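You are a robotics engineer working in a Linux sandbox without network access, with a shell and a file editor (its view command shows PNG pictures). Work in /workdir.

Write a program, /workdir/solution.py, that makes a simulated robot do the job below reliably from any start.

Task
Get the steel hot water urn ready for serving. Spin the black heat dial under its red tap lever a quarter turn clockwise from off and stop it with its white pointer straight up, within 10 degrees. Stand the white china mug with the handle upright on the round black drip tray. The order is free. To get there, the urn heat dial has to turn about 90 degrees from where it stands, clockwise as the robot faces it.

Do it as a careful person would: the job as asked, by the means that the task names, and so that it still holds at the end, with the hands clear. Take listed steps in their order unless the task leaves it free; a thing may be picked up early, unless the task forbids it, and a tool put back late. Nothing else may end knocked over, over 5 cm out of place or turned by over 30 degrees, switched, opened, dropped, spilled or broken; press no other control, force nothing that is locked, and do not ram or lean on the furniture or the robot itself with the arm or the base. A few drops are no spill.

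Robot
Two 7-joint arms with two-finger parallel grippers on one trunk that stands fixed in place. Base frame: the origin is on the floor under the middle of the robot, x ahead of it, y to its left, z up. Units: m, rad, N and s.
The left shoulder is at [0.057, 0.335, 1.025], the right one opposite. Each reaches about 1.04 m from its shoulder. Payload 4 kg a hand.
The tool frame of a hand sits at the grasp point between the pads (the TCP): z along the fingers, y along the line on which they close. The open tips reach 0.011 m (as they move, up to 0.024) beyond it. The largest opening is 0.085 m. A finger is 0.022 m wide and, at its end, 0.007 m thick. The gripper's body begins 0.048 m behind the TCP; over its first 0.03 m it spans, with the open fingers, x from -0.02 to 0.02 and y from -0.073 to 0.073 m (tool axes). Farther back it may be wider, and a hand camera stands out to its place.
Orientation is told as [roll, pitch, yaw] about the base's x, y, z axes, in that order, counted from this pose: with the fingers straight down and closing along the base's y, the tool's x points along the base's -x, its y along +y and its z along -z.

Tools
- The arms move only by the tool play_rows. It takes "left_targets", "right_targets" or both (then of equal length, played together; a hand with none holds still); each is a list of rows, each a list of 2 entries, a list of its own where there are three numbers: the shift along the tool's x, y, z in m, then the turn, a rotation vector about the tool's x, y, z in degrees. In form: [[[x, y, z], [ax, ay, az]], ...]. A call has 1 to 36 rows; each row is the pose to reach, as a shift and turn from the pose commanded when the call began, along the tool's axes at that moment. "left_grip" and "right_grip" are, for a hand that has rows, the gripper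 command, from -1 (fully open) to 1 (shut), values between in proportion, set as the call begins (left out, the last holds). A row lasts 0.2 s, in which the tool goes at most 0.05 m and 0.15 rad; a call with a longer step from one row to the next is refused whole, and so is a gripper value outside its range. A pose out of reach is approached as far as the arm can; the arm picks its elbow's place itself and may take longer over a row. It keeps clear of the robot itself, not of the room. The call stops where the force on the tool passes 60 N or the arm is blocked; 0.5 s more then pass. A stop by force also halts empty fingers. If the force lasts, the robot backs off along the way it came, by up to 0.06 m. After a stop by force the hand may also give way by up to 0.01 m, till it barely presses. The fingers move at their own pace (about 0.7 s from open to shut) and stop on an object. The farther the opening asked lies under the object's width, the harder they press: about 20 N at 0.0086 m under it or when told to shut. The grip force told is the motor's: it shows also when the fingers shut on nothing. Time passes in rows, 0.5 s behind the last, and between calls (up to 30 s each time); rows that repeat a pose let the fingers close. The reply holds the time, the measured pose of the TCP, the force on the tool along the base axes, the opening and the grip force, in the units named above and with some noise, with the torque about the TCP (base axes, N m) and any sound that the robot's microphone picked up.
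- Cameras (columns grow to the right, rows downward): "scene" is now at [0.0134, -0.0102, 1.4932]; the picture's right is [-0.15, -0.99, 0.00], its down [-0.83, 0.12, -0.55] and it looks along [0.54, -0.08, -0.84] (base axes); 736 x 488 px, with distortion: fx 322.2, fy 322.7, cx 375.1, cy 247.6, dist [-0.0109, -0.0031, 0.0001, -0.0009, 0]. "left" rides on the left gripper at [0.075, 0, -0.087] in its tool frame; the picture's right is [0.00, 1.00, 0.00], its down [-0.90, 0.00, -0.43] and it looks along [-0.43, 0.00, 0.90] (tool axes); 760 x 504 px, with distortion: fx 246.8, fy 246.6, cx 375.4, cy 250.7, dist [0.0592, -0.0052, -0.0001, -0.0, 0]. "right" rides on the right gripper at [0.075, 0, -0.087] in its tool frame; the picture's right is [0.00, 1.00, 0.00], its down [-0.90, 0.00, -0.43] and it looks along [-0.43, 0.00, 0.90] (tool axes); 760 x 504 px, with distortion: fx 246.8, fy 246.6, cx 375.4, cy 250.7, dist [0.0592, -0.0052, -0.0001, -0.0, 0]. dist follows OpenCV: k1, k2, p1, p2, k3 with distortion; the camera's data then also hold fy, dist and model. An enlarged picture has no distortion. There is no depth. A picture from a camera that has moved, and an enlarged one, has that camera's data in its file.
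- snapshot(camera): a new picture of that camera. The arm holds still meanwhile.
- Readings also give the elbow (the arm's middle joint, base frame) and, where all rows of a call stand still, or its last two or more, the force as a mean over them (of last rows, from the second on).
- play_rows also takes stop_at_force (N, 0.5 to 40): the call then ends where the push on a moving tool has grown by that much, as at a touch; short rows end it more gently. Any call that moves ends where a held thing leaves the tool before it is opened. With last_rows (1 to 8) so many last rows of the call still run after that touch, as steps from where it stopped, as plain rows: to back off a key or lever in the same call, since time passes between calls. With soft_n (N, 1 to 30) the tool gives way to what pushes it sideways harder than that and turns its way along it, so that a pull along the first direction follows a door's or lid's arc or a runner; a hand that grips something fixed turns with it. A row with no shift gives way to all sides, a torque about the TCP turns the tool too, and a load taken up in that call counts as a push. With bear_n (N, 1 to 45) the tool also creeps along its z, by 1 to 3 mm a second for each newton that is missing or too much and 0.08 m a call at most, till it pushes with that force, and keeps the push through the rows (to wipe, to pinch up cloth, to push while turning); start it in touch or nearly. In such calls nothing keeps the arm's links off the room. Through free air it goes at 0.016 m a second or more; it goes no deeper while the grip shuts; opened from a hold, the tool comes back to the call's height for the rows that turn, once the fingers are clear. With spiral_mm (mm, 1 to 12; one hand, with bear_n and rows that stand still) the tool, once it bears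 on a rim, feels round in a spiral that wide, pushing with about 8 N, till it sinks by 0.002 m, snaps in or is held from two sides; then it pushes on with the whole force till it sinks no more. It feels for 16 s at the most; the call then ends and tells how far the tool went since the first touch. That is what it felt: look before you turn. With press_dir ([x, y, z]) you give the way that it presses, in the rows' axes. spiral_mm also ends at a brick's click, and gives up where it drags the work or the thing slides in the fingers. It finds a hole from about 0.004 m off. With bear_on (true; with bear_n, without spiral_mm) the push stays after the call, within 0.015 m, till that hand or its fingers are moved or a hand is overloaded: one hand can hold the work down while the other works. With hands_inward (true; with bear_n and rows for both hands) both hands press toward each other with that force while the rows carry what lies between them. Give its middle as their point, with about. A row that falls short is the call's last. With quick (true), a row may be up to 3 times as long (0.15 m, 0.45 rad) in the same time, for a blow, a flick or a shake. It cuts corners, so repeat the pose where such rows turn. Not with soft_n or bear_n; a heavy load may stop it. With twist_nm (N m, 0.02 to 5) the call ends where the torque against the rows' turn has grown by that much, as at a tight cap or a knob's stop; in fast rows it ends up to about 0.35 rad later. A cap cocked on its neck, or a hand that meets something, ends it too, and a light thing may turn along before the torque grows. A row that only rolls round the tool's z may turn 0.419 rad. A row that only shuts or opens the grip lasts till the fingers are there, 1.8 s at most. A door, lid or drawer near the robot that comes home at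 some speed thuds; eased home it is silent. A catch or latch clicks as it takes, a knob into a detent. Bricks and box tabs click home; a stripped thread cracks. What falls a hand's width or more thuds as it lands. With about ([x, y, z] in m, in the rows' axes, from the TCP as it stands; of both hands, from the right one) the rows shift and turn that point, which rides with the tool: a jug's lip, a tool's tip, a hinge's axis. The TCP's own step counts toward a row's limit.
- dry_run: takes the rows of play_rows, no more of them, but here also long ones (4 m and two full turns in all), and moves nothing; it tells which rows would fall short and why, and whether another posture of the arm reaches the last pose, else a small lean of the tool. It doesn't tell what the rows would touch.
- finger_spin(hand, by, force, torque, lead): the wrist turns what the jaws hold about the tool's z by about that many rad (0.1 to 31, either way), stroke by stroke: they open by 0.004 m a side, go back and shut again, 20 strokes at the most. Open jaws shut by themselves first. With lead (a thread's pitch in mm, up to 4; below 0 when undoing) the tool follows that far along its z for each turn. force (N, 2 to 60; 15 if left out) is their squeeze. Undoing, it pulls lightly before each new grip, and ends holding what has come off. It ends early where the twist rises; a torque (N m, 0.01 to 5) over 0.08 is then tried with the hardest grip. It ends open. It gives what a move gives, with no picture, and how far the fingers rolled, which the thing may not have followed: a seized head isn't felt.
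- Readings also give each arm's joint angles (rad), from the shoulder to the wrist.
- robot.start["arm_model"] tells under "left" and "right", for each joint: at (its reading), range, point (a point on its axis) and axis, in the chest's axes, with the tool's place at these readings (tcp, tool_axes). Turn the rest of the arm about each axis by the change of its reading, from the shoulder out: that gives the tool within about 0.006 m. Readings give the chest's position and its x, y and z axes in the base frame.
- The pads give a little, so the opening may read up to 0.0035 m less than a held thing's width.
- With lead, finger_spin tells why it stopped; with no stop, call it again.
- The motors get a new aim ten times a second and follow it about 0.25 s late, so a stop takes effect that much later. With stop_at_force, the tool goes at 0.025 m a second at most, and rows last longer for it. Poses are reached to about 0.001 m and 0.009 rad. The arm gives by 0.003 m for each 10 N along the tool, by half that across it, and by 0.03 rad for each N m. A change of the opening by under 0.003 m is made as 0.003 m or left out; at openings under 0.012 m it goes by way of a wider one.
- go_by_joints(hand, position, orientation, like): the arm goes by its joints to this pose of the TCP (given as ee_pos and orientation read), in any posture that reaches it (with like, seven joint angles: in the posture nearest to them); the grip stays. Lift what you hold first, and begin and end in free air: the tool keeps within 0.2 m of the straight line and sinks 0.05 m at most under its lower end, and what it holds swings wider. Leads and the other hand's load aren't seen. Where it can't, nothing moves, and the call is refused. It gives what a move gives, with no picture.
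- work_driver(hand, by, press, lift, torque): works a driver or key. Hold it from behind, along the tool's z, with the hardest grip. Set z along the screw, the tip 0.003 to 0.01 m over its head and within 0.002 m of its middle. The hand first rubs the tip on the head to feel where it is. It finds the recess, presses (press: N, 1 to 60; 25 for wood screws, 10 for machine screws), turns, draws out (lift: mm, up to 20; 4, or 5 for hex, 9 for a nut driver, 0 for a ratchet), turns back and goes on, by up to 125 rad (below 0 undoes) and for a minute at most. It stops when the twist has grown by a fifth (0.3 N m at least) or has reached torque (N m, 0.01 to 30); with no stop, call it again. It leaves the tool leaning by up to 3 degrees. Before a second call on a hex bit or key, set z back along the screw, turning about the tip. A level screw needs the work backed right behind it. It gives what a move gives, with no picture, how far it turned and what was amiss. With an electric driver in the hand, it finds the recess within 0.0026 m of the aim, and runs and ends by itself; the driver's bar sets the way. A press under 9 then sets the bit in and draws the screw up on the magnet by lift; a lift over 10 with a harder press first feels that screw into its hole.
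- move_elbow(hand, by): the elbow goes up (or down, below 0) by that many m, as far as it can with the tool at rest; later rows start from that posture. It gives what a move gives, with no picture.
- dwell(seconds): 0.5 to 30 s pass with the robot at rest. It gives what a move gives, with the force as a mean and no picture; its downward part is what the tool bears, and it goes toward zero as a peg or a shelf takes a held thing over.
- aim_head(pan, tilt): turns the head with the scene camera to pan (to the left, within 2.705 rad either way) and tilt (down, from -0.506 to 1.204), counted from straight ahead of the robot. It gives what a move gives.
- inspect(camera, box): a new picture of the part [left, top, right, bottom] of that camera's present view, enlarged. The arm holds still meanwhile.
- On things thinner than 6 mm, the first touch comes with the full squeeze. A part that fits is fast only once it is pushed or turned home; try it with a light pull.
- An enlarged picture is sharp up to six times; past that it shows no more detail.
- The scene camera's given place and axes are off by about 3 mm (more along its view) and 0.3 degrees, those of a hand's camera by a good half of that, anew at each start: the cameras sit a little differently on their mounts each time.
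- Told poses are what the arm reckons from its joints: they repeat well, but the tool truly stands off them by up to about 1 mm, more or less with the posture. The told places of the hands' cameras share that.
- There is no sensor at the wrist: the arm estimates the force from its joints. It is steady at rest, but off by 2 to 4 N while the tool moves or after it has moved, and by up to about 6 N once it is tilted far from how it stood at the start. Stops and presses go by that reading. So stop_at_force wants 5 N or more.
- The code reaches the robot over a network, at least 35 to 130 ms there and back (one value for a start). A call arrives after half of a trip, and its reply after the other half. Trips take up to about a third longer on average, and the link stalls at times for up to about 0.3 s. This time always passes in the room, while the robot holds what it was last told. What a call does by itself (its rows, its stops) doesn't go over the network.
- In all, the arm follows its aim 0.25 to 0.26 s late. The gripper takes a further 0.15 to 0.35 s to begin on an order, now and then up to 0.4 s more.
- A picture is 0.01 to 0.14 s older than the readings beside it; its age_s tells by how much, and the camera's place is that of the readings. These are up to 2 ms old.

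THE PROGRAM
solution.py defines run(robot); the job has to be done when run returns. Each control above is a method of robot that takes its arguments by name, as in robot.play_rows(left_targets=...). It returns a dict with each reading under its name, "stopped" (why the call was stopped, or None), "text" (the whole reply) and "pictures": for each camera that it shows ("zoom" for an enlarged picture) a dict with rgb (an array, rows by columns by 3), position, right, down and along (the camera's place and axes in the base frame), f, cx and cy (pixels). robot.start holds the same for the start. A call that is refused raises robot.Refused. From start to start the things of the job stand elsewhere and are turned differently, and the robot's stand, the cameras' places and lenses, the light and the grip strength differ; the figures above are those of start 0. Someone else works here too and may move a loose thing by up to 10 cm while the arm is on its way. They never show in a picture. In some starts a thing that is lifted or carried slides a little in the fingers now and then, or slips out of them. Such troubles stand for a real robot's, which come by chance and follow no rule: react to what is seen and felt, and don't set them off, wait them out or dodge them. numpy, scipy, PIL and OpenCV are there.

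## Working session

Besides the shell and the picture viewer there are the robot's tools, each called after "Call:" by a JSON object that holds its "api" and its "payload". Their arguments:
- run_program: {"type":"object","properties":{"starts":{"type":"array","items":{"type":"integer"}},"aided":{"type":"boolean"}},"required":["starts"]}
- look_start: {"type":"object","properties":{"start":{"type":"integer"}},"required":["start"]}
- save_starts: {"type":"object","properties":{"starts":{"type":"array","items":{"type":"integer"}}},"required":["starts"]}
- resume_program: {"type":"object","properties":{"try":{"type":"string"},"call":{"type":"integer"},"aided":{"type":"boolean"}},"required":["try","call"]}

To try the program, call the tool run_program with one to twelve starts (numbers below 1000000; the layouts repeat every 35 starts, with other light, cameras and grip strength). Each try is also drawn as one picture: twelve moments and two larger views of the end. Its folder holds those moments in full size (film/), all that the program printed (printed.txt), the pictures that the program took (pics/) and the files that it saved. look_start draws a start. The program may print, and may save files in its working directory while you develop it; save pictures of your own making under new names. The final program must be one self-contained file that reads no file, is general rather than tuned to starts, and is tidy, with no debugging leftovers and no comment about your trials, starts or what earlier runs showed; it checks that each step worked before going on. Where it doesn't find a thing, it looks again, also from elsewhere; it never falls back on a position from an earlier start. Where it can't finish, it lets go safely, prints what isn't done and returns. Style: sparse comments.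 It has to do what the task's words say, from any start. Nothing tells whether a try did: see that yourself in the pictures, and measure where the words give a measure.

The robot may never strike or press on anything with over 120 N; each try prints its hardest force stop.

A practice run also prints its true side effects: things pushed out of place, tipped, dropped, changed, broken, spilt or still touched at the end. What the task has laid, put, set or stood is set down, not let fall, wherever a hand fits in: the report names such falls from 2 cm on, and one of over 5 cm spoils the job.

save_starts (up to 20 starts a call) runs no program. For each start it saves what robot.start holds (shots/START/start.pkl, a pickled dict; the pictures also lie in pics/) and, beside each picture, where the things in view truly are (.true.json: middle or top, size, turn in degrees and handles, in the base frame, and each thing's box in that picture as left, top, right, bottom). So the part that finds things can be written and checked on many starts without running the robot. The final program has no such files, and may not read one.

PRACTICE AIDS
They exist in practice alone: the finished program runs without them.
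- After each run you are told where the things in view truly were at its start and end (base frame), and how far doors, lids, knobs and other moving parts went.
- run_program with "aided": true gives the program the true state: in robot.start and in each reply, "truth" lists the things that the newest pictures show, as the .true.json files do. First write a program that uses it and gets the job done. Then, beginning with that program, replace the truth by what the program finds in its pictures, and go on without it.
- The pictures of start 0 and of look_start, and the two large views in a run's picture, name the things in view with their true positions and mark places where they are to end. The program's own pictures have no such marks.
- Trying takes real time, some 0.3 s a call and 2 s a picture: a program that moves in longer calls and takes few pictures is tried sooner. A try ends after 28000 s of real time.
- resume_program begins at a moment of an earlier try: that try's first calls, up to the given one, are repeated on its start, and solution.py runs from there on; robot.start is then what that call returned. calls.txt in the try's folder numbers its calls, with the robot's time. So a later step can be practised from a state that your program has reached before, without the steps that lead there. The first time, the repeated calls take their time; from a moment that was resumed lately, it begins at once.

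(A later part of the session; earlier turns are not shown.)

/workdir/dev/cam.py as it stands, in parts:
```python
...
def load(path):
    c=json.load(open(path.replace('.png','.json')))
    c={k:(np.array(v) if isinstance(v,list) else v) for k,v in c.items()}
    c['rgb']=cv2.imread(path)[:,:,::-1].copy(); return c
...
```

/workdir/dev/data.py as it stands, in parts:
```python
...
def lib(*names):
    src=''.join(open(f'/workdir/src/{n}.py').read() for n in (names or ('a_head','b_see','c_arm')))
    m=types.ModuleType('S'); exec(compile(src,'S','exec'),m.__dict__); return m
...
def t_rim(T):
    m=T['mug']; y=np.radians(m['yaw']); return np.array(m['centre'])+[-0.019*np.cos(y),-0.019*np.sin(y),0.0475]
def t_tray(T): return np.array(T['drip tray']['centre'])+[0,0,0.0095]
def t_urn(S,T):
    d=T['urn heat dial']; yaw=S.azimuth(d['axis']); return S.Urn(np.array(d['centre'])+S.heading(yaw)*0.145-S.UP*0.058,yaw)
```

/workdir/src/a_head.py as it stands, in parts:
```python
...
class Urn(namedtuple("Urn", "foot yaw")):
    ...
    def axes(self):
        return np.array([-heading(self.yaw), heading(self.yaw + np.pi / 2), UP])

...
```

```bash
cd /workdir && cat src/e_job.py
```

```text
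# ---------------------------------------------------------------- the dial

class DialJob:
    OPENING = KNOB_WIDTH + 0.014

    def __init__(self, body):
        self.body, self.angle, self.engaged = body, None, None
        self.knob = body.urn.at(KNOB)
        self.free_force = None

    def pose(self, grip, roll=0.0, back=0.0):
        """The hand on the knob, rolled clockwise about the dial's axis and drawn back along its fingers."""
        inward = heading(self.body.urn.yaw)
        axes = spin(inward * (grip.roll + roll)) @ facing(self.body.urn.yaw - grip.lean, grip.pitch)
        x, y, z = np.abs(inward @ axes)
        deepest = tip_reach(KNOB_WIDTH) * z + 0.011 * x + 0.019 * y
        return self.knob - axes[:, 2] * ((deepest - KNOB_DEPTH) / z + back), axes

    def stand_off(self, grip, aside):
        position, axes = self.pose(grip, grip.sweep / 2, 0.07)
        return position + UP * 0.012 + self.body.urn.axes[1] * aside, axes

    def with_views(self, grip):
        """The grip with places side by side from which its arm can look at the dial, or None."""
        body, hand = self.body, grip.hand
        for asides in ((0.03, -0.03, 0.0), (0.06, 0.0, 0.03), (-0.06, 0.0, -0.03), (0.075, 0.025, 0.05)):
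            way = [self.stand_off(grip, aside) for aside in asides] + [self.pose(grip, back=0.035)]
            if body.follow(hand, body.arms[hand].posture(way[0]), way, 0.2, 0.005) is not None:
                if hand in body.out or body.route(hand, way[0]):
                    return grip._replace(asides=asides)
        return None

    def plan(self, hands):
        """The squarest grip that an arm can roll through a stroke clear of tap, tray and mug."""
        body, ranked, gaps = self.body, [], {}
        balls, things = hand_balls(self.OPENING, tips=False), body.obstacles()
        for lean, pitch, roll in product((0, 5, -5, 9, -9, 13, -13), range(14, 33, 3), range(-44, 45, 4)):
            pose = self.pose(DialGrip(None, lean * DEG, pitch * DEG, roll * DEG, 0, None))
            gaps[lean, pitch, roll] = gap_to(placed(balls, pose), body.urn.foot[2] + TRAY_HEIGHT, things)
        for (lean, pitch, roll), sweep in product(gaps, (24, 16)):
            gap = min(gaps.get((lean, pitch, roll + part), 0) for part in range(0, sweep + 1, 4))
            if gap > 0.007:
                cost = 0.6 * abs(lean) + 0.05 * abs(roll + sweep / 2) - 0.4 * sweep - 1000 * min(gap, 0.015)
                ranked.append((cost, *np.radians([lean, pitch, roll, sweep])))
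        for slack in (0.4, 0.25, 0.12):
            for (_, *angles), hand in product(sorted(ranked), hands):
                grip = DialGrip(hand, *angles, None)
                way = [self.pose(grip, part * grip.sweep) for part in (1, 0.5, 0)]
                joints = body.arms[hand].posture(way[0])
                if body.follow(hand, joints, way, slack, 0.005, opening=self.OPENING, tips=False) is not None:
                    grip = self.with_views(grip)
                    if grip:
                        return grip
        raise Trouble("no arm gets at the dial")

    def locate(self, grip):
        """Finds the knob and its pointer in pictures from two places or more."""
        body, hand, pictures = self.body, grip.hand, []
        for aside in grip.asides:
            view = self.stand_off(grip, aside)
            if body.off(hand, view) > 0.01:
                body.move(hand, view)
            pictures.append(body.close_up(hand, self.knob, 0.06))
            found = find_knob(pictures, body.urn)
            if found is not None:
                self.knob, self.angle = found
                body.urn = body.urn._replace(foot=body.urn.foot + self.knob - body.urn.at(KNOB))
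                return
        raise Trouble("the dial's pointer is not to be seen")

    def read(self, hand):
        """The pointer's angle, clockwise from straight up."""
        self.angle = pointer_angle(self.body.close_up(hand, self.knob, 0.035), self.body.urn)
        return self.angle

    def enter(self, grip, roll):
        """Slides the open fingers over the knob, and backs off a little if their tips meet the urn."""
        body, hand = self.body, grip.hand
        body.move(hand, self.pose(grip, roll, 0.035), within=0.0015, opening=self.OPENING)
        self.engaged, self.free_force = grip, body.force(hand)
        goal = self.pose(grip, roll)
        if body.feel(hand, goal, 8, step=0.004):
            short = (goal[0] - body.pose(hand)[0]) @ goal[1][:, 2]
            if short > 0.005:
                raise Trouble("the fingers met something before the knob")
            self.knob = self.knob - goal[1][:, 2] * (max(short, 0) + 0.002)
            body.move(hand, self.pose(grip, roll))

    def take(self, hand):
        """Shuts on the knob, and gives way until the hand no longer pushes the urn."""
        body = self.body
        body.grip(hand, KNOB_WIDTH - 0.008)
        if abs(body.opening(hand) - KNOB_WIDTH) > 0.0055:
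            raise Trouble("the fingers missed the knob")
        for _ in range(3):
            push = body.force(hand) - self.free_force
            if norm(push) < 6:
                break
            shift = unit(push) * min(0.00018 * norm(push), 0.0025)
            self.knob = self.knob + shift
            body.play(hand, [[(body.pose(hand)[1].T @ shift).tolist(), STILL[1]]] * 4)

    def stroke(self, grip, turn):
        body, hand = self.body, grip.hand
        roll = 0.0 if turn > 0 else grip.sweep
        if self.engaged is None:
            self.enter(grip, roll)
        else:
            body.trace(hand, between(body.pose(hand), self.pose(grip, roll), angle=0.05))
        self.take(hand)
        position, axes = body.pose(hand)
        about = axes.T @ heading(body.urn.yaw) * turn / DEG
        count = int(abs(turn) / 0.05) + 1
        rows = [[STILL[0], (about * min(k / count, 1)).tolist()] for k in range(1, count + 4)]
        body.play(hand, rows, about=(axes.T @ (self.knob - position)).tolist())
        body.grip(hand, self.OPENING)

    def let_go(self):
        grip, self.engaged = self.engaged, None
        if grip is not None:
            body, hand = self.body, grip.hand
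            if body.opening(hand) < self.OPENING - 0.005:
                body.grip(hand, self.OPENING)
            position, axes = body.pose(hand)
            body.move(hand, (position - axes[:, 2] * 0.035, axes), step=0.015)
            body.move(hand, self.stand_off(grip, grip.asides[-1]))

    def run(self):
        body = self.body
        grip = self.plan(HANDS)
        hand = grip.hand
        body.reach_out(hand, self.stand_off(grip, grip.asides[0]))
        self.locate(grip)
        grip = self.plan([hand])
        for _ in range(12):
            if abs(self.angle) > 3 * DEG:
                self.stroke(grip, -self.angle / np.ceil(abs(self.angle) / grip.sweep - 0.03))
                if self.read(hand) is not None and abs(self.angle) > 3 * DEG:
                    continue
            self.let_go()
            if self.read(hand) is None:
                self.locate(grip)
            if abs(self.angle) < 4 * DEG:
                return
        raise Trouble("the dial does not follow the fingers")


# ---------------------------------------------------------------- the mug

class MugJob:
    OPENING = 0.042

    def __init__(self, body):
        self.body, self.hand, self.holding, self.tried = body, None, False, []

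    def axes(self, grip):
        return facing(grip.yaw, np.pi / 2 - grip.tilt)

    def pose(self, grip, rim):
        """The hand with the mug's wall between its fingers, one of them inside."""
        axes = self.axes(grip)
        wall = rim + axes[:, 1] * grip.side * RIM_RADIUS
        return wall - UP * 0.015 * np.cos(grip.tilt) - axes[:, 2] * 0.009, axes

    def hover(self, grip, rim):
        """The hand above the mug, with its camera looking down into it."""
        axes = self.axes(grip)
        return rim + UP * 0.11 - heading(grip.yaw) * 0.1 * grip.tilt, axes

    def goal(self):
        return self.body.tray + UP * MUG_HEIGHT

    def carry_way(self, start, goal, offset):
        """Poses from start to goal that keep the mug's rim (at offset in the tool frame) away from the urn."""
        foot, way = self.body.urn.foot, []
        least = min(0.235, *(norm((pose[0] + pose[1] @ offset - foot)[:2]) for pose in (start, goal)))
        for position, axes in between(start, goal, 0.02):
            away = (position + axes @ offset - foot) * FLAT
            way.append((position + unit(away) * max(0, least - norm(away)), axes))
        return way

    def landing(self, hand, joints, start, offset, slack):
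        """The pose over the tray that the arm reaches with the least fuss, or None."""
        body, shoulder = self.body, self.body.arms[hand].shoulder
        rim = start[0] + start[1] @ offset
        radial = wrap(azimuth(self.goal() - shoulder) - azimuth(start[1][:, 0] + start[1][:, 2]))
        for turn in sorted(radial + np.arange(-90, 91, 15) * DEG, key=lambda t: abs(t - radial) + 0.5 * abs(t)):
            axes = spin(UP * turn) @ start[1]
            goal = self.goal() - axes @ offset, axes
            if body.arms[hand].posture(goal) is None:
                continue
            way = self.carry_way(raised(start, self.goal()[2] - rim[2]), goal, offset)[::2] + [goal, raised(goal, 0.09)]
            if body.follow(hand, joints, way, slack, 0.012, opening=self.OPENING, mug=False) is not None:
                return goal
        return None

    def plan(self, hands, from_here=False):
        """A pinch of the rim, away from the handle, with which one arm gets the mug to the tray."""
        body, ranked = self.body, []
        rim, handle = body.mug
        for hand, turn, tilt, side in product(hands, range(-90, 91, 15), (5, 15, 25, 35), (1, -1)):
            grip = MugGrip(hand, azimuth(rim - body.arms[hand].shoulder) + turn * DEG, tilt * DEG, side)
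            spot = azimuth(self.axes(grip)[:, 1] * side)
            apart = np.pi if handle is None else abs(wrap(spot - handle))
            if apart > 60 * DEG:
                again = sum(abs(wrap(spot - earlier)) < 40 * DEG for earlier in self.tried)
                ranked.append((abs(turn) + 1.5 * abs(tilt - 15) + 0.5 * max(0, 110 - apart / DEG) + 100 * again, grip))
        for slack in (0.6, 0.4, 0.2):
            for _, grip in sorted(ranked):
                hand, arm, pose = grip.hand, body.arms[grip.hand], self.pose(grip, rim)
                joints = arm.posture(pose)
                if joints is None or arm.slack(joints) < slack:
                    continue
                if from_here:
                    joints, way = body.joints(hand), between(body.pose(hand), self.hover(grip, rim), 0.05, 0.2)
                else:
                    joints, way = arm.posture(self.hover(grip, rim)), [self.hover(grip, rim)]
                joints = body.follow(hand, joints, way + [raised(pose, 0.05), pose], min(slack, 0.3), 0.012,
                                     opening=self.OPENING, mug=False)
                if joints is not None and self.landing(hand, joints, pose, pose[1].T @ (rim - pose[0]), slack):
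                    if from_here or body.route(hand, self.hover(grip, rim)):
                        return grip
        raise Trouble("no arm gets the mug to the tray")

    def look(self, radius):
        """The mug's rim as the hand's camera sees it, within the radius of where it was."""
        body, hand = self.body, self.hand
        picture = body.picture(hand)
        picture.hide_hand(body.pose(hand), body.opening(hand))
        return picture, find_rim(picture, body.mug.rim, radius)

    def survey(self, grip):
        """Hovers over the mug until it is seen where it was expected."""
        body, hand = self.body, grip.hand
        for _ in range(5):
            picture, rim = self.look(0.14)
            if rim is None:
                raise Trouble("the hand's camera does not see the mug")
            moved = norm((rim - body.mug.rim)[:2]) > 0.025
            handle = find_handle(picture, rim, body.urn.foot[2])
            body.mug = Mug(rim, body.mug.handle if handle is None and not moved else handle)
            tray = find_tray(picture, body.tray, 0.14, body.mug)
            body.tray = body.tray if tray is None else tray
            grip = self.plan([hand], from_here=True)
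            if not moved:
                return grip
            body.move(hand, self.hover(grip, rim))
        raise Trouble("the mug does not stay put")

    def still_there(self, within):
        rim = self.look(0.025)[1]
        if rim is None or norm((rim - self.body.mug.rim)[:2]) > within:
            return False
        self.body.mug = self.body.mug._replace(rim=np.r_[rim[:2], self.body.mug.rim[2]])
        return True

    def pick(self, grip):
        body, hand = self.body, grip.hand
        for _ in range(6):
            grip = self.survey(grip)
            above = raised(self.pose(grip, body.mug.rim), 0.052)
            if norm(turn_of(above[1].T @ body.pose(hand)[1])) > 0.3:
                body.move(hand, self.hover(grip, body.mug.rim))
            body.move(hand, above, within=0.002, opening=self.OPENING)
            if self.still_there(0.008):
                pose = self.pose(grip, body.mug.rim)
                body.feel(hand, pose, 7, step=0.005)
                arrived = body.off(hand, pose) < 0.005
                if self.still_there(0.008):
                    if arrived:
                        body.grip(hand, 0)
                        self.holding = True
                        if self.held():
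                            return
                    self.tried.append(azimuth(pose[1][:, 1] * grip.side))
            self.release()
            body.move(hand, self.hover(grip, body.mug.rim), opening=FULL_OPEN)
        raise Trouble("the fingers do not get hold of the mug")

    def held(self):
        return self.holding and 0.0012 < self.body.opening(self.hand) < 0.016

    def in_hand(self, offset):
        """Where the middle of the rim hangs in the tool frame, and the picture that shows it."""
        body = self.body
        position, axes = body.pose(self.hand)
        body.mug = body.mug._replace(rim=position + axes @ offset)
        picture, rim = self.look(0.02)
        if rim is not None:
            body.mug = body.mug._replace(rim=rim)
        return axes.T @ (body.mug.rim - position), picture

    def carry(self):
        """Takes the mug, low over the table, to the tray and sets it down; tells whether it got there."""
        body, hand = self.body, self.hand
        position, axes = body.pose(hand)
        offset = axes.T @ (body.mug.rim - position)
        for _ in range(10):
            if not self.held():
                return False
            offset, picture = self.in_hand(offset)
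            tray = find_tray(picture, body.tray, 0.14, body.mug)
            body.tray = body.tray if tray is None else tray
            here, rim = body.pose(hand), body.mug.rim
            goal = self.landing(hand, body.joints(hand), here, offset, 0.2)
            if goal is None:
                raise Trouble("the arm does not reach the tray with the mug")
            distance = norm((rim - body.tray)[:2])
            if distance < 0.005 and rim[2] > self.goal()[2] + 0.006:
                if self.lower(goal):
                    return True
                body.trace(hand, between(body.pose(hand), raised(goal, 0.017), 0.01))
                self.find_tray_again()
                continue
            near = distance < 0.16
            height = (self.goal()[2] if near else body.urn.foot[2] + MUG_HEIGHT) + 0.016
            lifted = raised(here, height - rim[2])
            way = self.carry_way(lifted, raised(goal, height - self.goal()[2]), offset)
            if not near:
                way = [pose for pose in way if norm((pose[0] + pose[1] @ offset - body.tray)[:2]) > 0.135]
            body.trace(hand, between(here, lifted, 0.006) + [lifted] + way)
        raise Trouble("the mug does not get to the tray")

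    def find_tray_again(self):
        body = self.body
        for camera in (self.hand, "scene"):
            tray = find_tray(body.picture(camera), body.tray, 0.16, body.mug)
            if tray is not None:
                body.tray = tray
                return
        raise Trouble("the tray is no longer under the mug")

    def lower(self, rest):
        """Lowers the mug until it bears on something, no deeper than a little under the pose of rest."""
        body, hand = self.body, self.hand
        for force in (5, 7, 10):
            if not body.feel(hand, raised(rest, -0.011), force, step=0.0018):
                return False
            if not self.held() or body.pose(hand)[0][2] < rest[0][2] + 0.004:
                break
        return True

    def release(self):
        """Opens the fingers and draws them straight up out of the mug."""
        body, hand = self.body, self.hand
        if body.opening(hand) < self.OPENING - 0.005:
            body.grip(hand, self.OPENING)
        self.holding = False
        position, axes = body.pose(hand)
        lift = body.urn.foot[2] + TRAY_HEIGHT + MUG_HEIGHT + 0.06 - position[2]
        if lift > 0.005:
            body.move(hand, raised((position, axes), lift), step=0.015, within=0.006)

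    def on_tray(self):
        body = self.body
        if body.mug is None or body.tray is None:
            return False
        return norm((body.mug.rim - self.goal())[:2]) < 0.013 and abs(body.mug.rim[2] - self.goal()[2]) < 0.008

    def run(self):
        body = self.body
        grip = self.plan(HANDS)
        self.hand = grip.hand
        body.reach_out(grip.hand, self.hover(grip, body.mug.rim))
        if body.opening(grip.hand) < FULL_OPEN - 0.005:
            body.grip(grip.hand, FULL_OPEN)
        self.pick(grip)
        arrived = self.carry()
        self.release()
        if not arrived:
            raise Trouble("the mug slipped out of the fingers")

    def let_go(self):
        body, hand = self.body, self.hand
        if hand in body.out:
            if self.held():
                self.lower(raised(body.pose(hand), -0.05))
            self.release()
```

```bash
cd /workdir && cat dev/aid1.py dev/data.py dev/v4.py
```

```text
# ---- practice stand-ins for the vision code
import pickle
TRUE={}; LOG=[]; TR=None
def tr(*a):
    with open('trace.txt','a') as f: print(*a,file=f)
def _truth(r):
    for t in r.get('truth') or []: TRUE[t['name']]=t
class Spy:
    def __init__(s,robot): s._r=robot; s.start=robot.start; s.Refused=robot.Refused; _truth(robot.start); s.n=0
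    def __getattr__(s,name):
        def call(**k):
            r=getattr(s._r,name)(**k); _truth(r); s.n+=1
            if name in('snapshot','inspect'):
                p=dict(list(r['pictures'].values())[0]); p['rgb']=cv2.imencode('.png',p['rgb'])[1]
                LOG.append(dict(n=s.n,call=name,args=k,pic=p,truth=dict(TRUE),seen=[t['name'] for t in r.get('truth') or []],reply={a:b for a,b in r.items() if a not in('pictures','truth')}))
                tr(s.n,name,k,'dial',TRUE['urn heat dial']['now'],'mug',TRUE['mug']['centre'],TRUE['mug']['tilt'],'tray',TRUE['drip tray']['centre'])
            else:
                h=k.get('hand') or ('left' if 'left_targets' in k else 'right')
                ex=[l[:150] for l in r['text'].split('\n') if not l.startswith(('clock','left_','right_','chest','head','left joints allow','right joints allow'))]
                tr(s.n,name,h,r['clock'],len(k.get(h+'_targets',[])),r[h+'_ee_pos'],r[h+'_joint angles'],'F',r[h+'_ft_force'],'w',r[h+'_width'],r[h+'_finger_force'],ex)
            return r
        return call
def t_mug():
    m=TRUE['mug']; y=m['yaw']*DEG
    return Mug(np.array(m['centre'])-0.019*heading(y)+UP*0.0475,y)
def t_tray(): return np.array(TRUE['drip tray']['centre'])+UP*0.0095
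def t_urn():
    d=TRUE['urn heat dial']; yaw=azimuth(d['axis']); return Urn(np.array(d['centre'])+heading(yaw)*0.145-UP*0.058,yaw)
Picture.hide_hand=lambda *a:None
def find_knob(p,urn): return (t_urn().at(KNOB),pointer_angle(0,0)) if len(p)>1 else None
def pointer_angle(p,urn): return (TRUE['urn heat dial']['now']-90)*DEG
def find_rim(p,near,rad): return t_mug().rim if norm((t_mug().rim-near)[:2])<rad else None
def find_handle(*a): return t_mug().handle
def find_tray(*a): return t_tray()
def run(robot):
    robot=Spy(robot); b=Body(robot)
    try:
        for h in HANDS: b.park(h)
        b.picture('scene'); b.look_at(t_urn().at(LEVER))
        b.urn=t_urn(); b.close_up('scene',b.urn.at([0.03,0,0.2]),0.24)
        def table():
            b.close_up('scene',b.urn.at([0.12,0.12,0.03]),0.33); b.mug=t_mug(); b.tray=t_tray()
            b.close_up('scene',b.mug.rim-UP*0.04,0.13)
        table()
        d=DialJob(b); d.run()
        for h in HANDS: b.park(h)
        m=MugJob(b)
        for _ in range(3):
            table()
            if m.on_tray(): break
            try: m.run()
            except Trouble as e: print('TROUBLE',e); m.let_go()
            for h in HANDS: b.park(h)
        print('DONE',m.on_tray())
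    finally:
        pickle.dump(LOG,open('log.pkl','wb'))
import sys,pickle,glob,json,cv2,numpy as np
sys.path.insert(0,'/workdir')
np.set_printoptions(precision=4,suppress=True,linewidth=200)
def logs(pat='0*'):
    for f in sorted(glob.glob(f'/workdir/runs/{pat}/log.pkl')):
        L=pickle.load(open(f,'rb'))
        if len(L)>8: yield f.split('/')[-2],L
def data(e):
    p=dict(e['pic']); p['rgb']=cv2.imdecode(p['rgb'],1); return p
def montage(ims,cols,size,path,labels=None):
    W,H=size; rows=(len(ims)+cols-1)//cols; M=np.zeros((rows*H,cols*W,3),np.uint8)
    for i,im in enumerate(ims):
        im=np.clip(im,0,255).astype(np.uint8)
        if im.ndim==2: im=np.dstack([im]*3)
        s=min(W/im.shape[1],H/im.shape[0]); im=cv2.resize(im,None,fx=s,fy=s,interpolation=cv2.INTER_AREA if s<1 else cv2.INTER_CUBIC)[:H,:W]
        im=np.ascontiguousarray(im)
        if labels: cv2.putText(im,str(labels[i]),(3,12),0,0.42,(255,255,0),1)
        r,c=divmod(i,cols); M[r*H:r*H+im.shape[0],c*W:c*W+im.shape[1]]=im
    cv2.imwrite(path,M[:,:,::-1])
import re,types
def lib(*names):
    src=''.join(open(f'/workdir/src/{n}.py').read() for n in (names or ('a_head','b_see','c_arm')))
    m=types.ModuleType('S'); exec(compile(src,'S','exec'),m.__dict__); return m
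def widths(run):
    W={};cur={'left':0.085,'right':0.085}
    for l in open(f'/workdir/runs/{run}/trace.txt'):
        t=l.split()
        if not t or not t[0].isdigit(): continue
        m=re.search(r' w ([-0-9.e]+)',l)
        if m: cur[t[2]]=float(m.group(1))
        W[int(t[0])]=dict(cur)
    return W
CAMAX=np.array([[0,1,0],[-0.9020,0,-0.4317],[-0.4317,0,0.9020]])
def handpose(p):
    A=np.array([p['right'],p['down'],p['along']]); R=A.T@CAMAX
    return np.array(p['position'])-R@np.array([0.075,0,-0.087]),R
def t_rim(T):
    m=T['mug']; y=np.radians(m['yaw']); return np.array(m['centre'])+[-0.019*np.cos(y),-0.019*np.sin(y),0.0475]
def t_tray(T): return np.array(T['drip tray']['centre'])+[0,0,0.0095]
def t_urn(S,T):
    d=T['urn heat dial']; yaw=S.azimuth(d['axis']); return S.Urn(np.array(d['centre'])+S.heading(yaw)*0.145-S.UP*0.058,yaw)
from data import *
import time
S=lib()
mm=lambda v:str(np.round(v*1000,1)).replace('  ',' ')
def tri(P,X):
    A=np.zeros((3,3));b=np.zeros(3)
    for p,x in zip(P,X):
        d=S.unit(x-p.position);M=np.eye(3)-np.outer(d,d);A+=M;b+=M@p.position
    c=np.linalg.solve(A,b); return c,max(np.linalg.norm(np.cross(c-p.position,S.unit(x-p.position))) for p,x in zip(P,X))
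for n,L in logs(sys.argv[1] if len(sys.argv)>1 else '010*'):
    U=t_urn(S,L[0]['truth']); u=S.find_urn(S.Picture(data(L[1])))[0]
    D=[e for e in L if e['call']=='inspect' and e['args']['camera']!='scene']
    P=[S.Picture(data(e)) for e in D]; t=time.time()
    R=[S.find_pointer(p,u,0.025) for p in P[:2]]; t=time.time()-t
    c,res=tri(P[:2],[r[0] for r in R]); ang=np.mean([r[1] for r in R])
    knob=c-S.pointing(u,ang)-u.axes[0]*S.POINTER_OUT
    u2=u._replace(foot=u.foot+knob-u.at(S.KNOB))
    out=[]
    for p,e in zip(P[2:],D[2:]):
        x,a,v=S.find_pointer(p,u2,0.006); out.append('%.1f/%.2f'%(np.degrees(a)+90-e['truth']['urn heat dial']['now'],v))
    neg=[]
    for p,r in zip(P[:2],R):
        p.hide(r[0]+0.006*np.vstack([u.axes[1:],-u.axes[1:]])); neg.append(round(float(S.find_pointer(p,u,0.025)[2]),2))
    print(n[4:],round(t,2),[('%.1f/%.2f'%(np.degrees(r[1])+90,r[2])) for r in R],neg,'res %.2f'%(res*1000),mm(U.axes@(knob-U.at(S.KNOB))),' '.join(out))
```

```bash
cd /workdir && cat dev/v1.py dev/v2.py dev/v3.py dev/v5.py; ls runs | tail -20; cat runs/010_*36*/trace.txt | cut -c1-220 | head -120
```

```text
from data import *
import time
S=lib()
A=[];lab=[]
for n,L in logs('010*'):
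    W=widths(n); out=[]
    for e in L:
        if e['call']=='snapshot' and e['args']['camera']!='scene':
            d=data(e); p=S.Picture(d); w=W[e['n']][e['args']['camera']]; p.hide_hand(handpose(d),w)
            T=t_rim(e['truth']); t=time.time()
            r,v=S.find_rim(p,T+[0.021,-0.013,0.002],0.14); t=time.time()-t
            q=S.Picture(d); q.hide_hand(handpose(d),w); q.hide(T+S.ring(0.05,24)); r2,v2=S.find_rim(q,T,0.14)
            out.append('%d w%d %s %.2f/%.2f'%(e['n'],w*1000,np.round((r-T)*1000).astype(int),v,v2))
            if n[9:] in ('10',):
                im=d['rgb'].copy(); im[...,1][p.hidden>0]+=60
                for u in p.project(r+S.ring(0.0385,48)): cv2.circle(im,tuple(np.round(u).astype(int)),1,(255,0,0),-1)
                A.append(im); lab.append(e['n'])
    print(n[4:],round(t,2),' | '.join(out))
montage(A,3,(532,353),'../pics/b.png',lab)
from data import *
import time
S=lib()
mm=lambda v:str(np.round(v*1000).astype(int)).replace('  ',' ')
for n,L in logs('010*'):
    W=widths(n); out=[]
    H=[e for e in L if e['call']=='inspect' and e['args']['camera']=='scene']
    for e in (H[1],H[2],H[-2],H[-1]):
        d=data(e); p=S.Picture(d); T=t_rim(e['truth']); U=t_urn(S,e['truth']); t=time.time()
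        near=U.foot+S.UP*(0.095+0.004)
        r,v=S.find_rim(p,near,0.5); t=time.time()-t
        p.hide_mug(r); r2,v2=S.find_rim(p,near,0.5)
        tt=t_tray(e['truth']); near=U.foot+S.UP*0.0185
        y,w=S.find_tray(p,near,0.45); p.hide(np.vstack([y+S.ring(0.03,12)])); 
        out.append('%s %.2f/%.2f T%s %.2f'%(mm(r-T),v,v2,mm((y-tt)[:2]),w))
    print(n[4:],round(t,2),' | '.join(out))
    out=[]
    for e in L:
        if e['call']=='snapshot' and e['args']['camera']!='scene':
            d=data(e); p=S.Picture(d); w=W[e['n']][e['args']['camera']]; p.hide_hand(handpose(d),w)
            T=t_rim(e['truth']); r,v=S.find_rim(p,T,0.03); p.hide_mug(r); tt=t_tray(e['truth'])
            y,w=S.find_tray(p,tt+[0.02,0.01,0],0.14)
            out.append('%d %s %.2f'%(e['n'],mm((y-tt)[:2]),w))
    print('      hand tray',' | '.join(out))
from data import *
import time
S=lib()
mm=lambda v:str(np.round(v*1000,1)).replace('  ',' ')
for n,L in logs('010*'):
    out=[]; U=t_urn(S,L[0]['truth'])
    for e in L[:3]:
        p=S.Picture(data(e)); t=time.time(); r=S.find_urn(p); t=time.time()-t
        if r[0] is None: out.append('none'); continue
        u,v,miss,lev=r
        out.append('%s y%.1f v%.2f m%.1f'%(mm(U.axes@(u.foot-U.foot)),np.degrees(u.yaw-U.yaw),v,miss*1000))
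    vals=[round(S.urn_behind(p,p.ray(s))[1],2) for s in S.red_spots(p)]
    print(n[4:],round(t,2),' | '.join(out),'knob',mm(U.axes@(u.at(S.KNOB)-U.at(S.KNOB))),vals)
from data import *
S=lib()
mm=lambda v:str(np.round(v*1000).astype(int)).replace('  ',' ')
for n,L in logs('010*'):
    W=widths(n); U=t_urn(S,L[0]['truth']); out=[]
    H=[e for e in L if e['call']=='inspect' and e['args']['camera']=='scene']
    E=[H[1],H[2],H[-1]]+[e for e in L if e['call']=='snapshot' and e['args']['camera']!='scene' and W[e['n']][e['args']['camera']]>0.08]
    for e in E:
        d=data(e); p=S.Picture(d)
        if e['args']['camera']!='scene': p.hide_hand(handpose(d),0.085)
        T=t_rim(e['truth']); r,v=S.find_rim(p,T+[0.01,0.01,0.003],0.05,U); p.hide_mug(r); y,w,vals=S.find_handle(p,r)
        err=S.wrap(np.arange(0,360,3)*S.DEG-np.radians(e['truth']['mug']['yaw']))
        out.append('%s %.2f h%d %.2f/%.2f'%(mm(r-T),v,np.degrees(S.wrap(y-np.radians(e['truth']['mug']['yaw']))),w,vals[np.abs(err)>0.6].max()))
    print(n[4:],' | '.join(out))
out=[]
for s in list(range(37))+[71]:
    st=pickle.load(open(f'../shots/{s}/start.pkl','rb')); T={}
    for c in ('scene','left','right'):
        for t in json.load(open(f'../shots/{s}/pics/000_{c}.true.json'))['things']: T[t['name']]=t
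    U=t_urn(S,T); r=S.find_urn(S.Picture(st['pictures']['scene']))
    out.append(f'{s}: none' if r is None else '%d: %s y%.0f v%.2f m%.0f'%(s,mm(r[0].foot-U.foot),np.degrees(r[0].yaw-U.yaw),r[1],r[2]*1000))
print(' | '.join(out))
005_start0
005_start1
006_start18
007_start18
008_start0
008_start1
009_start0
009_start1
010_start10
010_start13
010_start17
010_start2
010_start22
010_start26
010_start29
010_start3
010_start33
010_start36
010_start5
010_start8
1 play_rows right 1.4 4 [0.336, -0.4532, 1.0246] [0.105, 0.005, 0.538, 1.929, -0.003, 1.208, -2.709] F [0.0, 1.0, 0.3] w 0.0851 0.1 []
2 go_by_joints right 5.9 0 [0.1084, -0.6024, 1.0335] [-1.25, -0.058, 0.14, 1.958, 0.01, 1.234, -1.518] F [-0.5, 1.6, -2.1] w 0.0851 0.1 []
3 play_rows left 8.3 9 [0.2694, 0.1155, 1.0392] [0.707, 0.003, -0.087, 1.881, 0.0, 1.255, 2.349] F [1.3, -0.1, -1.2] w 0.0851 0.0 []
4 go_by_joints left 14.4 0 [0.1084, 0.6033, 1.0343] [-1.223, -0.054, 0.173, 1.951, 0.005, 1.241, 1.494] F [0.7, 1.1, -0.9] w 0.0851 0.1 []
5 snapshot {'camera': 'scene'} dial 0.0 mug [0.549, -0.255, 0.757] 0 tray [0.35, -0.43, 0.719]
6 aim_head right 15.7 0 [0.1085, -0.6024, 1.0338] [-1.25, -0.058, 0.14, 1.958, 0.01, 1.236, -1.518] F [-1.1, 0.5, -0.6] w 0.0851 0.0 []
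7 snapshot {'camera': 'scene'} dial 0.0 mug [0.549, -0.255, 0.757] 0 tray [0.35, -0.43, 0.719]
8 inspect {'camera': 'scene', 'box': [261, 128, 438, 305]} dial 0.0 mug [0.549, -0.255, 0.757] 0 tray [0.35, -0.43, 0.719]
9 inspect {'camera': 'scene', 'box': [206, 175, 444, 414]} dial 0.0 mug [0.549, -0.255, 0.757] 0 tray [0.35, -0.43, 0.719]
10 inspect {'camera': 'scene', 'box': [207, 277, 312, 382]} dial 0.0 mug [0.549, -0.255, 0.757] 0 tray [0.35, -0.43, 0.719]
11 go_by_joints left 28.0 0 [0.2708, 0.1504, 1.0341] [0.646, -0.047, -0.058, 1.946, 0.002, 1.243, -0.002] F [1.0, 0.2, -1.3] w 0.0851 0.1 []
12 go_by_joints left 34.3 0 [0.4044, -0.433, 0.8145] [1.297, 1.18, -0.037, 1.318, -0.845, -0.679, 0.087] F [0.7, 0.2, 0.5] w 0.0851 0.1 []
13 inspect {'camera': 'left', 'box': [377, 194, 508, 324]} dial 0.0 mug [0.549, -0.255, 0.757] 0 tray [0.35, -0.43, 0.719]
14 play_rows left 35.9 4 [0.3832, -0.4786, 0.814] [1.363, 1.248, -0.017, 1.121, -1.066, -0.627, 0.283] F [-0.7, -1.7, 0.7] w 0.0851 0.2 []
15 inspect {'camera': 'left', 'box': [325, 182, 467, 324]} dial 0.0 mug [0.549, -0.255, 0.757] 0 tray [0.35, -0.43, 0.719]
16 play_rows left 37.7 4 [0.3971, -0.5206, 0.7857] [1.333, 1.396, -0.037, 0.902, -0.983, -0.592, 0.161] F [1.4, -0.8, 0.1] w 0.044 0.0 []
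17 play_rows left 40.5 11 [0.4188, -0.5459, 0.7744] [1.311, 1.499, -0.047, 0.672, -1.127, -0.515, 0.358] F [-0.9, -0.6, 1.2] w 0.044 0.0 []
18 play_rows left 42.9 6 [0.4188, -0.5459, 0.7745] [1.311, 1.497, -0.047, 0.674, -1.127, -0.515, 0.358] F [-1.2, -0.1, 1.1] w 0.0291 44.1 []
19 play_rows left 45.3 9 [0.4181, -0.5476, 0.7759] [1.314, 1.543, -0.194, 0.471, -1.508, -0.607, 1.108] F [-1.5, 2.7, 0.6] w 0.0291 43.4 []
20 play_rows left 47.5 6 [0.4178, -0.5478, 0.7757] [1.316, 1.543, -0.194, 0.471, -1.508, -0.607, 1.108] F [0.1, 0.9, -1.0] w 0.0445 0.1 []
21 inspect {'camera': 'left', 'box': [306, 226, 442, 363]} dial 15.2 mug [0.549, -0.255, 0.757] 0 tray [0.35, -0.43, 0.719]
22 play_rows left 49.8 8 [0.4184, -0.5464, 0.7746] [1.311, 1.494, -0.044, 0.672, -1.145, -0.506, 0.37] F [0.0, -0.9, -0.5] w 0.0445 0.0 []
23 play_rows left 52.8 6 [0.418, -0.5466, 0.7731] [1.314, 1.499, -0.038, 0.674, -1.124, -0.511, 0.346] F [-0.5, -3.7, -0.5] w 0.0291 43.6 []
24 play_rows left 55.1 9 [0.4176, -0.5475, 0.7745] [1.314, 1.539, -0.188, 0.48, -1.513, -0.599, 1.1] F [-1.6, -2.0, -1.3] w 0.0291 44.3 []
25 play_rows left 58.1 6 [0.4186, -0.5471, 0.7756] [1.314, 1.541, -0.187, 0.476, -1.511, -0.604, 1.098] F [-2.1, -1.7, -0.8] w 0.0445 0.0 []
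26 inspect {'camera': 'left', 'box': [308, 226, 444, 363]} dial 30.4 mug [0.549, -0.255, 0.757] 0 tray [0.35, -0.43, 0.719]
27 play_rows left 60.4 8 [0.4179, -0.546, 0.7737] [1.33, 1.497, 0.016, 0.674, -1.173, -0.494, 0.342] F [0.2, -0.7, -0.4] w 0.0445 0.0 []
28 play_rows left 62.8 6 [0.4178, -0.546, 0.7736] [1.33, 1.497, 0.016, 0.674, -1.173, -0.494, 0.342] F [-0.2, 0.6, -0.4] w 0.0291 43.9 []
29 play_rows left 65.2 9 [0.4172, -0.5475, 0.7748] [1.325, 1.539, -0.143, 0.48, -1.546, -0.593, 1.089] F [-1.1, 1.0, -0.5] w 0.0291 43.6 []
30 play_rows left 67.6 6 [0.4179, -0.5476, 0.7756] [1.325, 1.539, -0.145, 0.476, -1.548, -0.592, 1.093] F [-1.3, -0.3, -0.5] w 0.0445 0.0 []
31 inspect {'camera': 'left', 'box': [306, 226, 443, 363]} dial 45.2 mug [0.549, -0.255, 0.757] 0 tray [0.35, -0.43, 0.719]
32 play_rows left 70.0 8 [0.4181, -0.5461, 0.7745] [1.344, 1.494, 0.059, 0.675, -1.208, -0.478, 0.335] F [-1.0, -0.4, 0.8] w 0.0445 0.1 []
33 play_rows left 72.1 6 [0.4181, -0.5459, 0.7742] [1.344, 1.494, 0.059, 0.675, -1.208, -0.478, 0.335] F [-0.8, -1.6, -0.6] w 0.0291 44.3 []
34 play_rows left 74.5 9 [0.4174, -0.5475, 0.7753] [1.333, 1.539, -0.112, 0.475, -1.58, -0.59, 1.096] F [-2.2, -1.0, 1.2] w 0.0291 43.8 []
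35 play_rows left 76.9 6 [0.4174, -0.5475, 0.7754] [1.333, 1.539, -0.11, 0.475, -1.578, -0.59, 1.094] F [-1.7, 0.6, 0.8] w 0.0445 0.1 []
36 inspect {'camera': 'left', 'box': [306, 225, 443, 362]} dial 60.1 mug [0.549, -0.255, 0.757] 0 tray [0.35, -0.43, 0.719]
37 play_rows left 79.3 8 [0.4185, -0.5464, 0.7745] [1.34, 1.494, 0.056, 0.668, -1.234, -0.469, 0.36] F [-0.2, -0.1, 0.3] w 0.0445 0.1 []
38 play_rows left 81.5 6 [0.4185, -0.546, 0.774] [1.344, 1.496, 0.065, 0.674, -1.211, -0.475, 0.328] F [-1.0, 0.0, -0.2] w 0.0297 43.4 []
39 play_rows left 83.9 9 [0.4181, -0.5476, 0.7753] [1.33, 1.538, -0.112, 0.476, -1.585, -0.583, 1.094] F [0.5, -1.4, -2.1] w 0.0297 43.9 []
40 play_rows left 86.1 6 [0.4181, -0.5479, 0.7755] [1.333, 1.545, -0.12, 0.457, -1.597, -0.595, 1.114] F [0.4, -0.9, -1.8] w 0.0445 0.0 []
41 inspect {'camera': 'left', 'box': [306, 226, 443, 363]} dial 74.9 mug [0.549, -0.255, 0.757] 0 tray [0.35, -0.43, 0.719]
42 play_rows left 88.4 8 [0.4185, -0.5458, 0.7743] [1.363, 1.492, 0.134, 0.686, -1.236, -0.445, 0.298] F [-0.2, -0.8, -1.1] w 0.0445 0.1 []
43 play_rows left 90.8 6 [0.4185, -0.5458, 0.7743] [1.361, 1.491, 0.134, 0.689, -1.225, -0.442, 0.281] F [0.0, -1.1, 0.0] w 0.0297 43.8 []
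44 play_rows left 93.2 9 [0.4178, -0.5475, 0.7756] [1.339, 1.532, -0.066, 0.48, -1.634, -0.569, 1.114] F [-0.8, 2.4, -1.0] w 0.0297 43.7 []
45 play_rows left 95.4 6 [0.4179, -0.5475, 0.7759] [1.339, 1.532, -0.068, 0.482, -1.634, -0.569, 1.114] F [-0.2, -1.7, -0.9] w 0.0445 0.1 []
46 inspect {'camera': 'left', 'box': [306, 226, 443, 363]} dial 90.4 mug [0.549, -0.255, 0.757] 0 tray [0.35, -0.43, 0.719]
47 play_rows left 97.1 5 [0.3944, -0.5261, 0.7907] [1.386, 1.408, 0.016, 0.737, -1.515, -0.567, 0.859] F [-0.5, -0.5, -0.2] w 0.0445 0.1 []
48 play_rows left 98.9 5 [0.394, -0.4555, 0.8141] [1.318, 1.215, -0.054, 1.223, -0.942, -0.668, 0.194] F [0.3, -0.6, -1.2] w 0.0445 0.1 []
49 inspect {'camera': 'left', 'box': [381, 217, 460, 296]} dial 90.4 mug [0.549, -0.255, 0.757] 0 tray [0.35, -0.43, 0.719]
50 go_by_joints left 105.3 0 [0.2707, 0.1509, 1.0342] [0.745, -0.054, 0.045, 1.953, 0.0, 1.239, 0.005] F [2.2, -0.7, -1.5] w 0.0445 0.1 []
51 go_by_joints left 111.2 0 [0.1084, 0.6023, 1.0343] [-1.358, -0.054, 0.04, 1.953, 0.002, 1.239, 1.496] F [2.1, 0.7, -1.7] w 0.0445 0.0 []
52 inspect {'camera': 'scene', 'box': [206, 175, 444, 414]} dial 90.4 mug [0.549, -0.255, 0.757] 0 tray [0.35, -0.43, 0.719]
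53 inspect {'camera': 'scene', 'box': [207, 277, 312, 382]} dial 90.4 mug [0.549, -0.255, 0.757] 0 tray [0.35, -0.43, 0.719]
54 go_by_joints left 117.6 0 [0.2715, 0.1507, 1.0341] [0.522, -0.044, -0.169, 1.943, -0.007, 1.243, 0.012] F [1.8, 0.7, -0.6] w 0.0445 0.0 []
55 go_by_joints left 120.5 0 [0.5071, -0.2334, 0.9141] [0.881, 0.798, -0.031, 1.18, 0.028, 0.733, -0.007] F [0.7, -0.4, 0.6] w 0.0445 0.1 []
56 play_rows left 122.9 6 [0.5073, -0.2331, 0.9144] [0.88, 0.796, -0.031, 1.182, 0.028, 0.73, -0.005] F [0.8, -0.3, 0.6] w 0.0851 0.1 []
57 snapshot {'camera': 'left'} dial 90.4 mug [0.549, -0.255, 0.757] 0 tray [0.35, -0.43, 0.719]
58 play_rows left 125.0 5 [0.5017, -0.2876, 0.8514] [0.953, 0.958, -0.005, 1.054, 0.037, 0.691, -0.07] F [1.6, 0.3, -3.1] w 0.042 0.1 []
59 snapshot {'camera': 'left'} dial 90.4 mug [0.549, -0.255, 0.757] 0 tray [0.35, -0.43, 0.719]
60 play_rows left 128.3 13 [0.502, -0.2875, 0.7991] [0.958, 1.026, 0.002, 1.089, 0.038, 0.59, -0.084] F [0.8, -0.3, -1.1] w 0.042 0.0 []
61 snapshot {'camera': 'left'} dial 90.4 mug [0.549, -0.255, 0.757] 0 tray [0.35, -0.43, 0.719]
62 play_rows left 130.9 6 [0.5026, -0.2876, 0.8] [0.96, 1.026, 0.005, 1.084, 0.042, 0.597, -0.086] F [1.7, -1.1, 1.1] w 0.0081 44.5 []
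63 snapshot {'camera': 'left'} dial 90.4 mug [0.545, -0.256, 0.758] 0 tray [0.35, -0.43, 0.719]
64 play_rows left 133.8 11 [0.425, -0.3519, 0.8151] [1.082, 1.037, -0.014, 1.009, 0.063, 0.656, -0.094] F [-0.9, -0.7, -2.9] w 0.0081 44.8 []
65 snapshot {'camera': 'left'} dial 90.4 mug [0.472, -0.326, 0.773] 1 tray [0.35, -0.43, 0.719]
66 play_rows left 137.5 14 [0.3171, -0.439, 0.8347] [1.237, 1.124, -0.051, 0.744, 0.082, 0.838, -0.077] F [0.4, 0.0, -2.4] w 0.0081 44.8 []
67 snapshot {'camera': 'left'} dial 90.4 mug [0.367, -0.423, 0.792] 1 tray [0.35, -0.43, 0.719]
68 play_rows left 140.9 18 [0.3169, -0.4389, 0.8181] [1.239, 1.145, -0.047, 0.75, 0.084, 0.813, -0.079] F [0.0, 0.9, -0.7] w 0.0081 44.4 ["stopped in row 13 (left hand): the force on the tool changed by as much as was as
69 play_rows left 143.3 6 [0.3169, -0.4389, 0.8181] [1.239, 1.145, -0.047, 0.75, 0.084, 0.813, -0.079] F [1.0, 0.8, -0.3] w 0.0423 0.0 []
70 play_rows left 145.3 7 [0.3171, -0.4383, 0.8834] [1.239, 1.082, -0.052, 0.675, 0.082, 0.951, -0.072] F [1.6, -0.3, -2.4] w 0.0423 0.1 []
71 go_by_joints left 149.4 0 [0.2706, 0.1506, 1.0343] [0.717, -0.054, 0.017, 1.953, -0.002, 1.237, 0.003] F [1.8, 0.0, -1.1] w 0.0423 0.0 []
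72 go_by_joints left 155.3 0 [0.1084, 0.6023, 1.034] [-1.22, -0.058, 0.173, 1.957, 0.005, 1.239, 1.496] F [0.0, -0.9, -1.2] w 0.0423 0.1 []
73 inspect {'camera': 'scene', 'box': [206, 175, 444, 414]} dial 90.4 mug [0.367, -0.422, 0.775] 0 tray [0.35, -0.43, 0.719]
74 inspect {'camera': 'scene', 'box': [306, 269, 412, 376]} dial 90.4 mug [0.367, -0.422, 0.775] 0 tray [0.35, -0.43, 0.719]
```

```bash
cd /workdir/dev && cat > d1.py <<'EOF'
from data import *
S=lib()
for s in range(35):
    T={}
    for c in ('scene','left','right'):
        for t in json.load(open(f'../shots/{s}/pics/000_{c}.true.json'))['things']: T[t['name']]=t
    U=t_urn(S,T)
    print(s,np.round(U.foot[:2],2),'mug',np.round(U.axes@(t_rim(T)-U.foot),2)[:2] if 'mug' in T else None,'tray',np.round(U.axes@(t_tray(T)-U.foot),2)[:2] if 'drip tray' in T else None,[k for k in T if k not in('mug','drip tray','urn heat dial')] if s<3 else '')
print(json.dumps(T)[:1500])
EOF
python3 d1.py
```

```text
0 [0.91 0.03] mug [0.12 0.34] tray [0.27 0.08] ['urn drip grid', 'urn tap lever', 'urn cord', 'urn lid', 'urn plug']
1 [ 0.56 -0.62] mug [0.17 0.31] tray [0.27 0.08] ['urn drip grid', 'urn tap lever', 'urn lid', 'hot water urn']
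2 [0.91 0.03] mug [0.2  0.31] tray [0.27 0.08] ['urn drip grid', 'urn tap lever', 'urn lid']
3 [0.91 0.03] mug [0.1 0.3] tray [0.27 0.08] 
4 [ 0.87 -0.01] mug [0.2  0.24] tray [0.27 0.08] 
5 [ 0.87 -0.08] mug [0.14 0.31] tray [0.27 0.08] 
6 [ 0.91 -0.04] mug [0.19 0.24] tray [0.27 0.08] 
7 [ 0.87 -0.01] mug [0.21 0.26] tray [0.27 0.08] 
8 [ 0.84 -0.04] mug [0.22 0.29] tray [0.27 0.08] 
9 [ 0.87 -0.01] mug [0.24 0.28] tray [0.27 0.08] 
10 [ 0.94 -0.08] mug [0.07 0.32] tray [0.27 0.08] 
11 [ 0.87 -0.08] mug [0.22 0.28] tray [0.27 0.08] 
12 [ 0.87 -0.01] mug [0.04 0.33] tray [0.27 0.08] 
13 [ 0.91 -0.11] mug [0.14 0.31] tray [0.27 0.08] 
14 [ 0.87 -0.01] mug [0.09 0.3 ] tray [0.27 0.08] 
15 [ 0.87 -0.01] mug [0.18 0.28] tray [0.27 0.08] 
16 [ 0.91 -0.11] mug [0.15 0.33] tray [0.27 0.08] 
17 [ 0.94 -0.01] mug [0.24 0.24] tray [0.27 0.08] 
18 [0.91 0.03] mug [0.04 0.35] tray [0.27 0.08] 
19 [0.91 0.03] mug [0.19 0.25] tray [0.27 0.08] 
20 [ 0.91 -0.04] mug [0.15 0.34] tray [0.27 0.08] 
21 [ 0.87 -0.01] mug [0.22 0.29] tray [0.27 0.08] 
22 [ 0.87 -0.01] mug [0.23 0.3 ] tray [0.27 0.08] 
23 [ 0.91 -0.11] mug [0.21 0.24] tray [0.27 0.08] 
24 [ 0.87 -0.01] mug [0.25 0.28] tray [0.27 0.08] 
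25 [ 0.91 -0.04] mug [0.17 0.26] tray [0.27 0.08] 
26 [ 0.94 -0.08] mug [0.23 0.3 ] tray [0.27 0.08] 
27 [ 0.87 -0.08] mug [0.05 0.32] tray [0.27 0.08] 
28 [ 0.91 -0.04] mug [0.08 0.34] tray [0.27 0.08] 
29 [ 0.87 -0.08] mug [0.17 0.26] tray [0.27 0.08] 
30 [ 0.94 -0.08] mug [0.11 0.31] tray [0.27 0.08] 
31 [0.91 0.03] mug [0.14 0.28] tray [0.27 0.08] 
32 [ 0.94 -0.01] mug [0.03 0.32] tray [0.27 0.08] 
33 [ 0.94 -0.01] mug [0.05 0.34] tray [0.27 0.08] 
34 [ 0.91 -0.04] mug [0.16 0.28] tray [0.27 0.08] 
{"urn heat dial": {"name": "urn heat dial", "centre": [0.771, -0.09, 0.768], "handles": [[0.768, -0.091, 0.768]], "moves": "turns", "axis": [0.94, 0.34, 0.0], "pivot": [0.78, -0.087, 0.768], "now": 0.0, "shut_open": [0.0, 180.0], "box": [462, 346, 478, 361]}, "mug": {"name": "mug", "centre": [0.653, 0.181, 0.757], "size": [0.116, 0.078, 0.095], "yaw": 108.0, "tilt": 0, "foot_top_z": [0.71, 0.805], "handles": [[0.637, 0.232, 0.765]], "box": [590, 269, 717, 346]}, "urn drip grid": {"name": "urn drip grid", "top": [0.628, -0.062, 0.728], "size": [0.072, 0.072], "yaw": 160.0}, "urn tap lever": {"name": "urn tap lever", "centre": [0.739, -0.102, 0.908], "handles": [[0.739, -0.102, 0.92]], "moves": "turns", "axis": [0.34, -0.94, 0.0], "pivot": [0.739, -0.102, 0.882], "now": 0.0, "shut_open": [0.0, 60.0], "box": [490, 404, 509, 437]}, "drip tray": {"name": "drip tray", "centre": [0.622, -0.056, 0.719], "size": [0.108, 0.105, 0.019], "yaw": -135.0, "tilt": 0, "foot_top_z": [0.71, 0.729], "box": [463, 243, 530, 299]}}
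```

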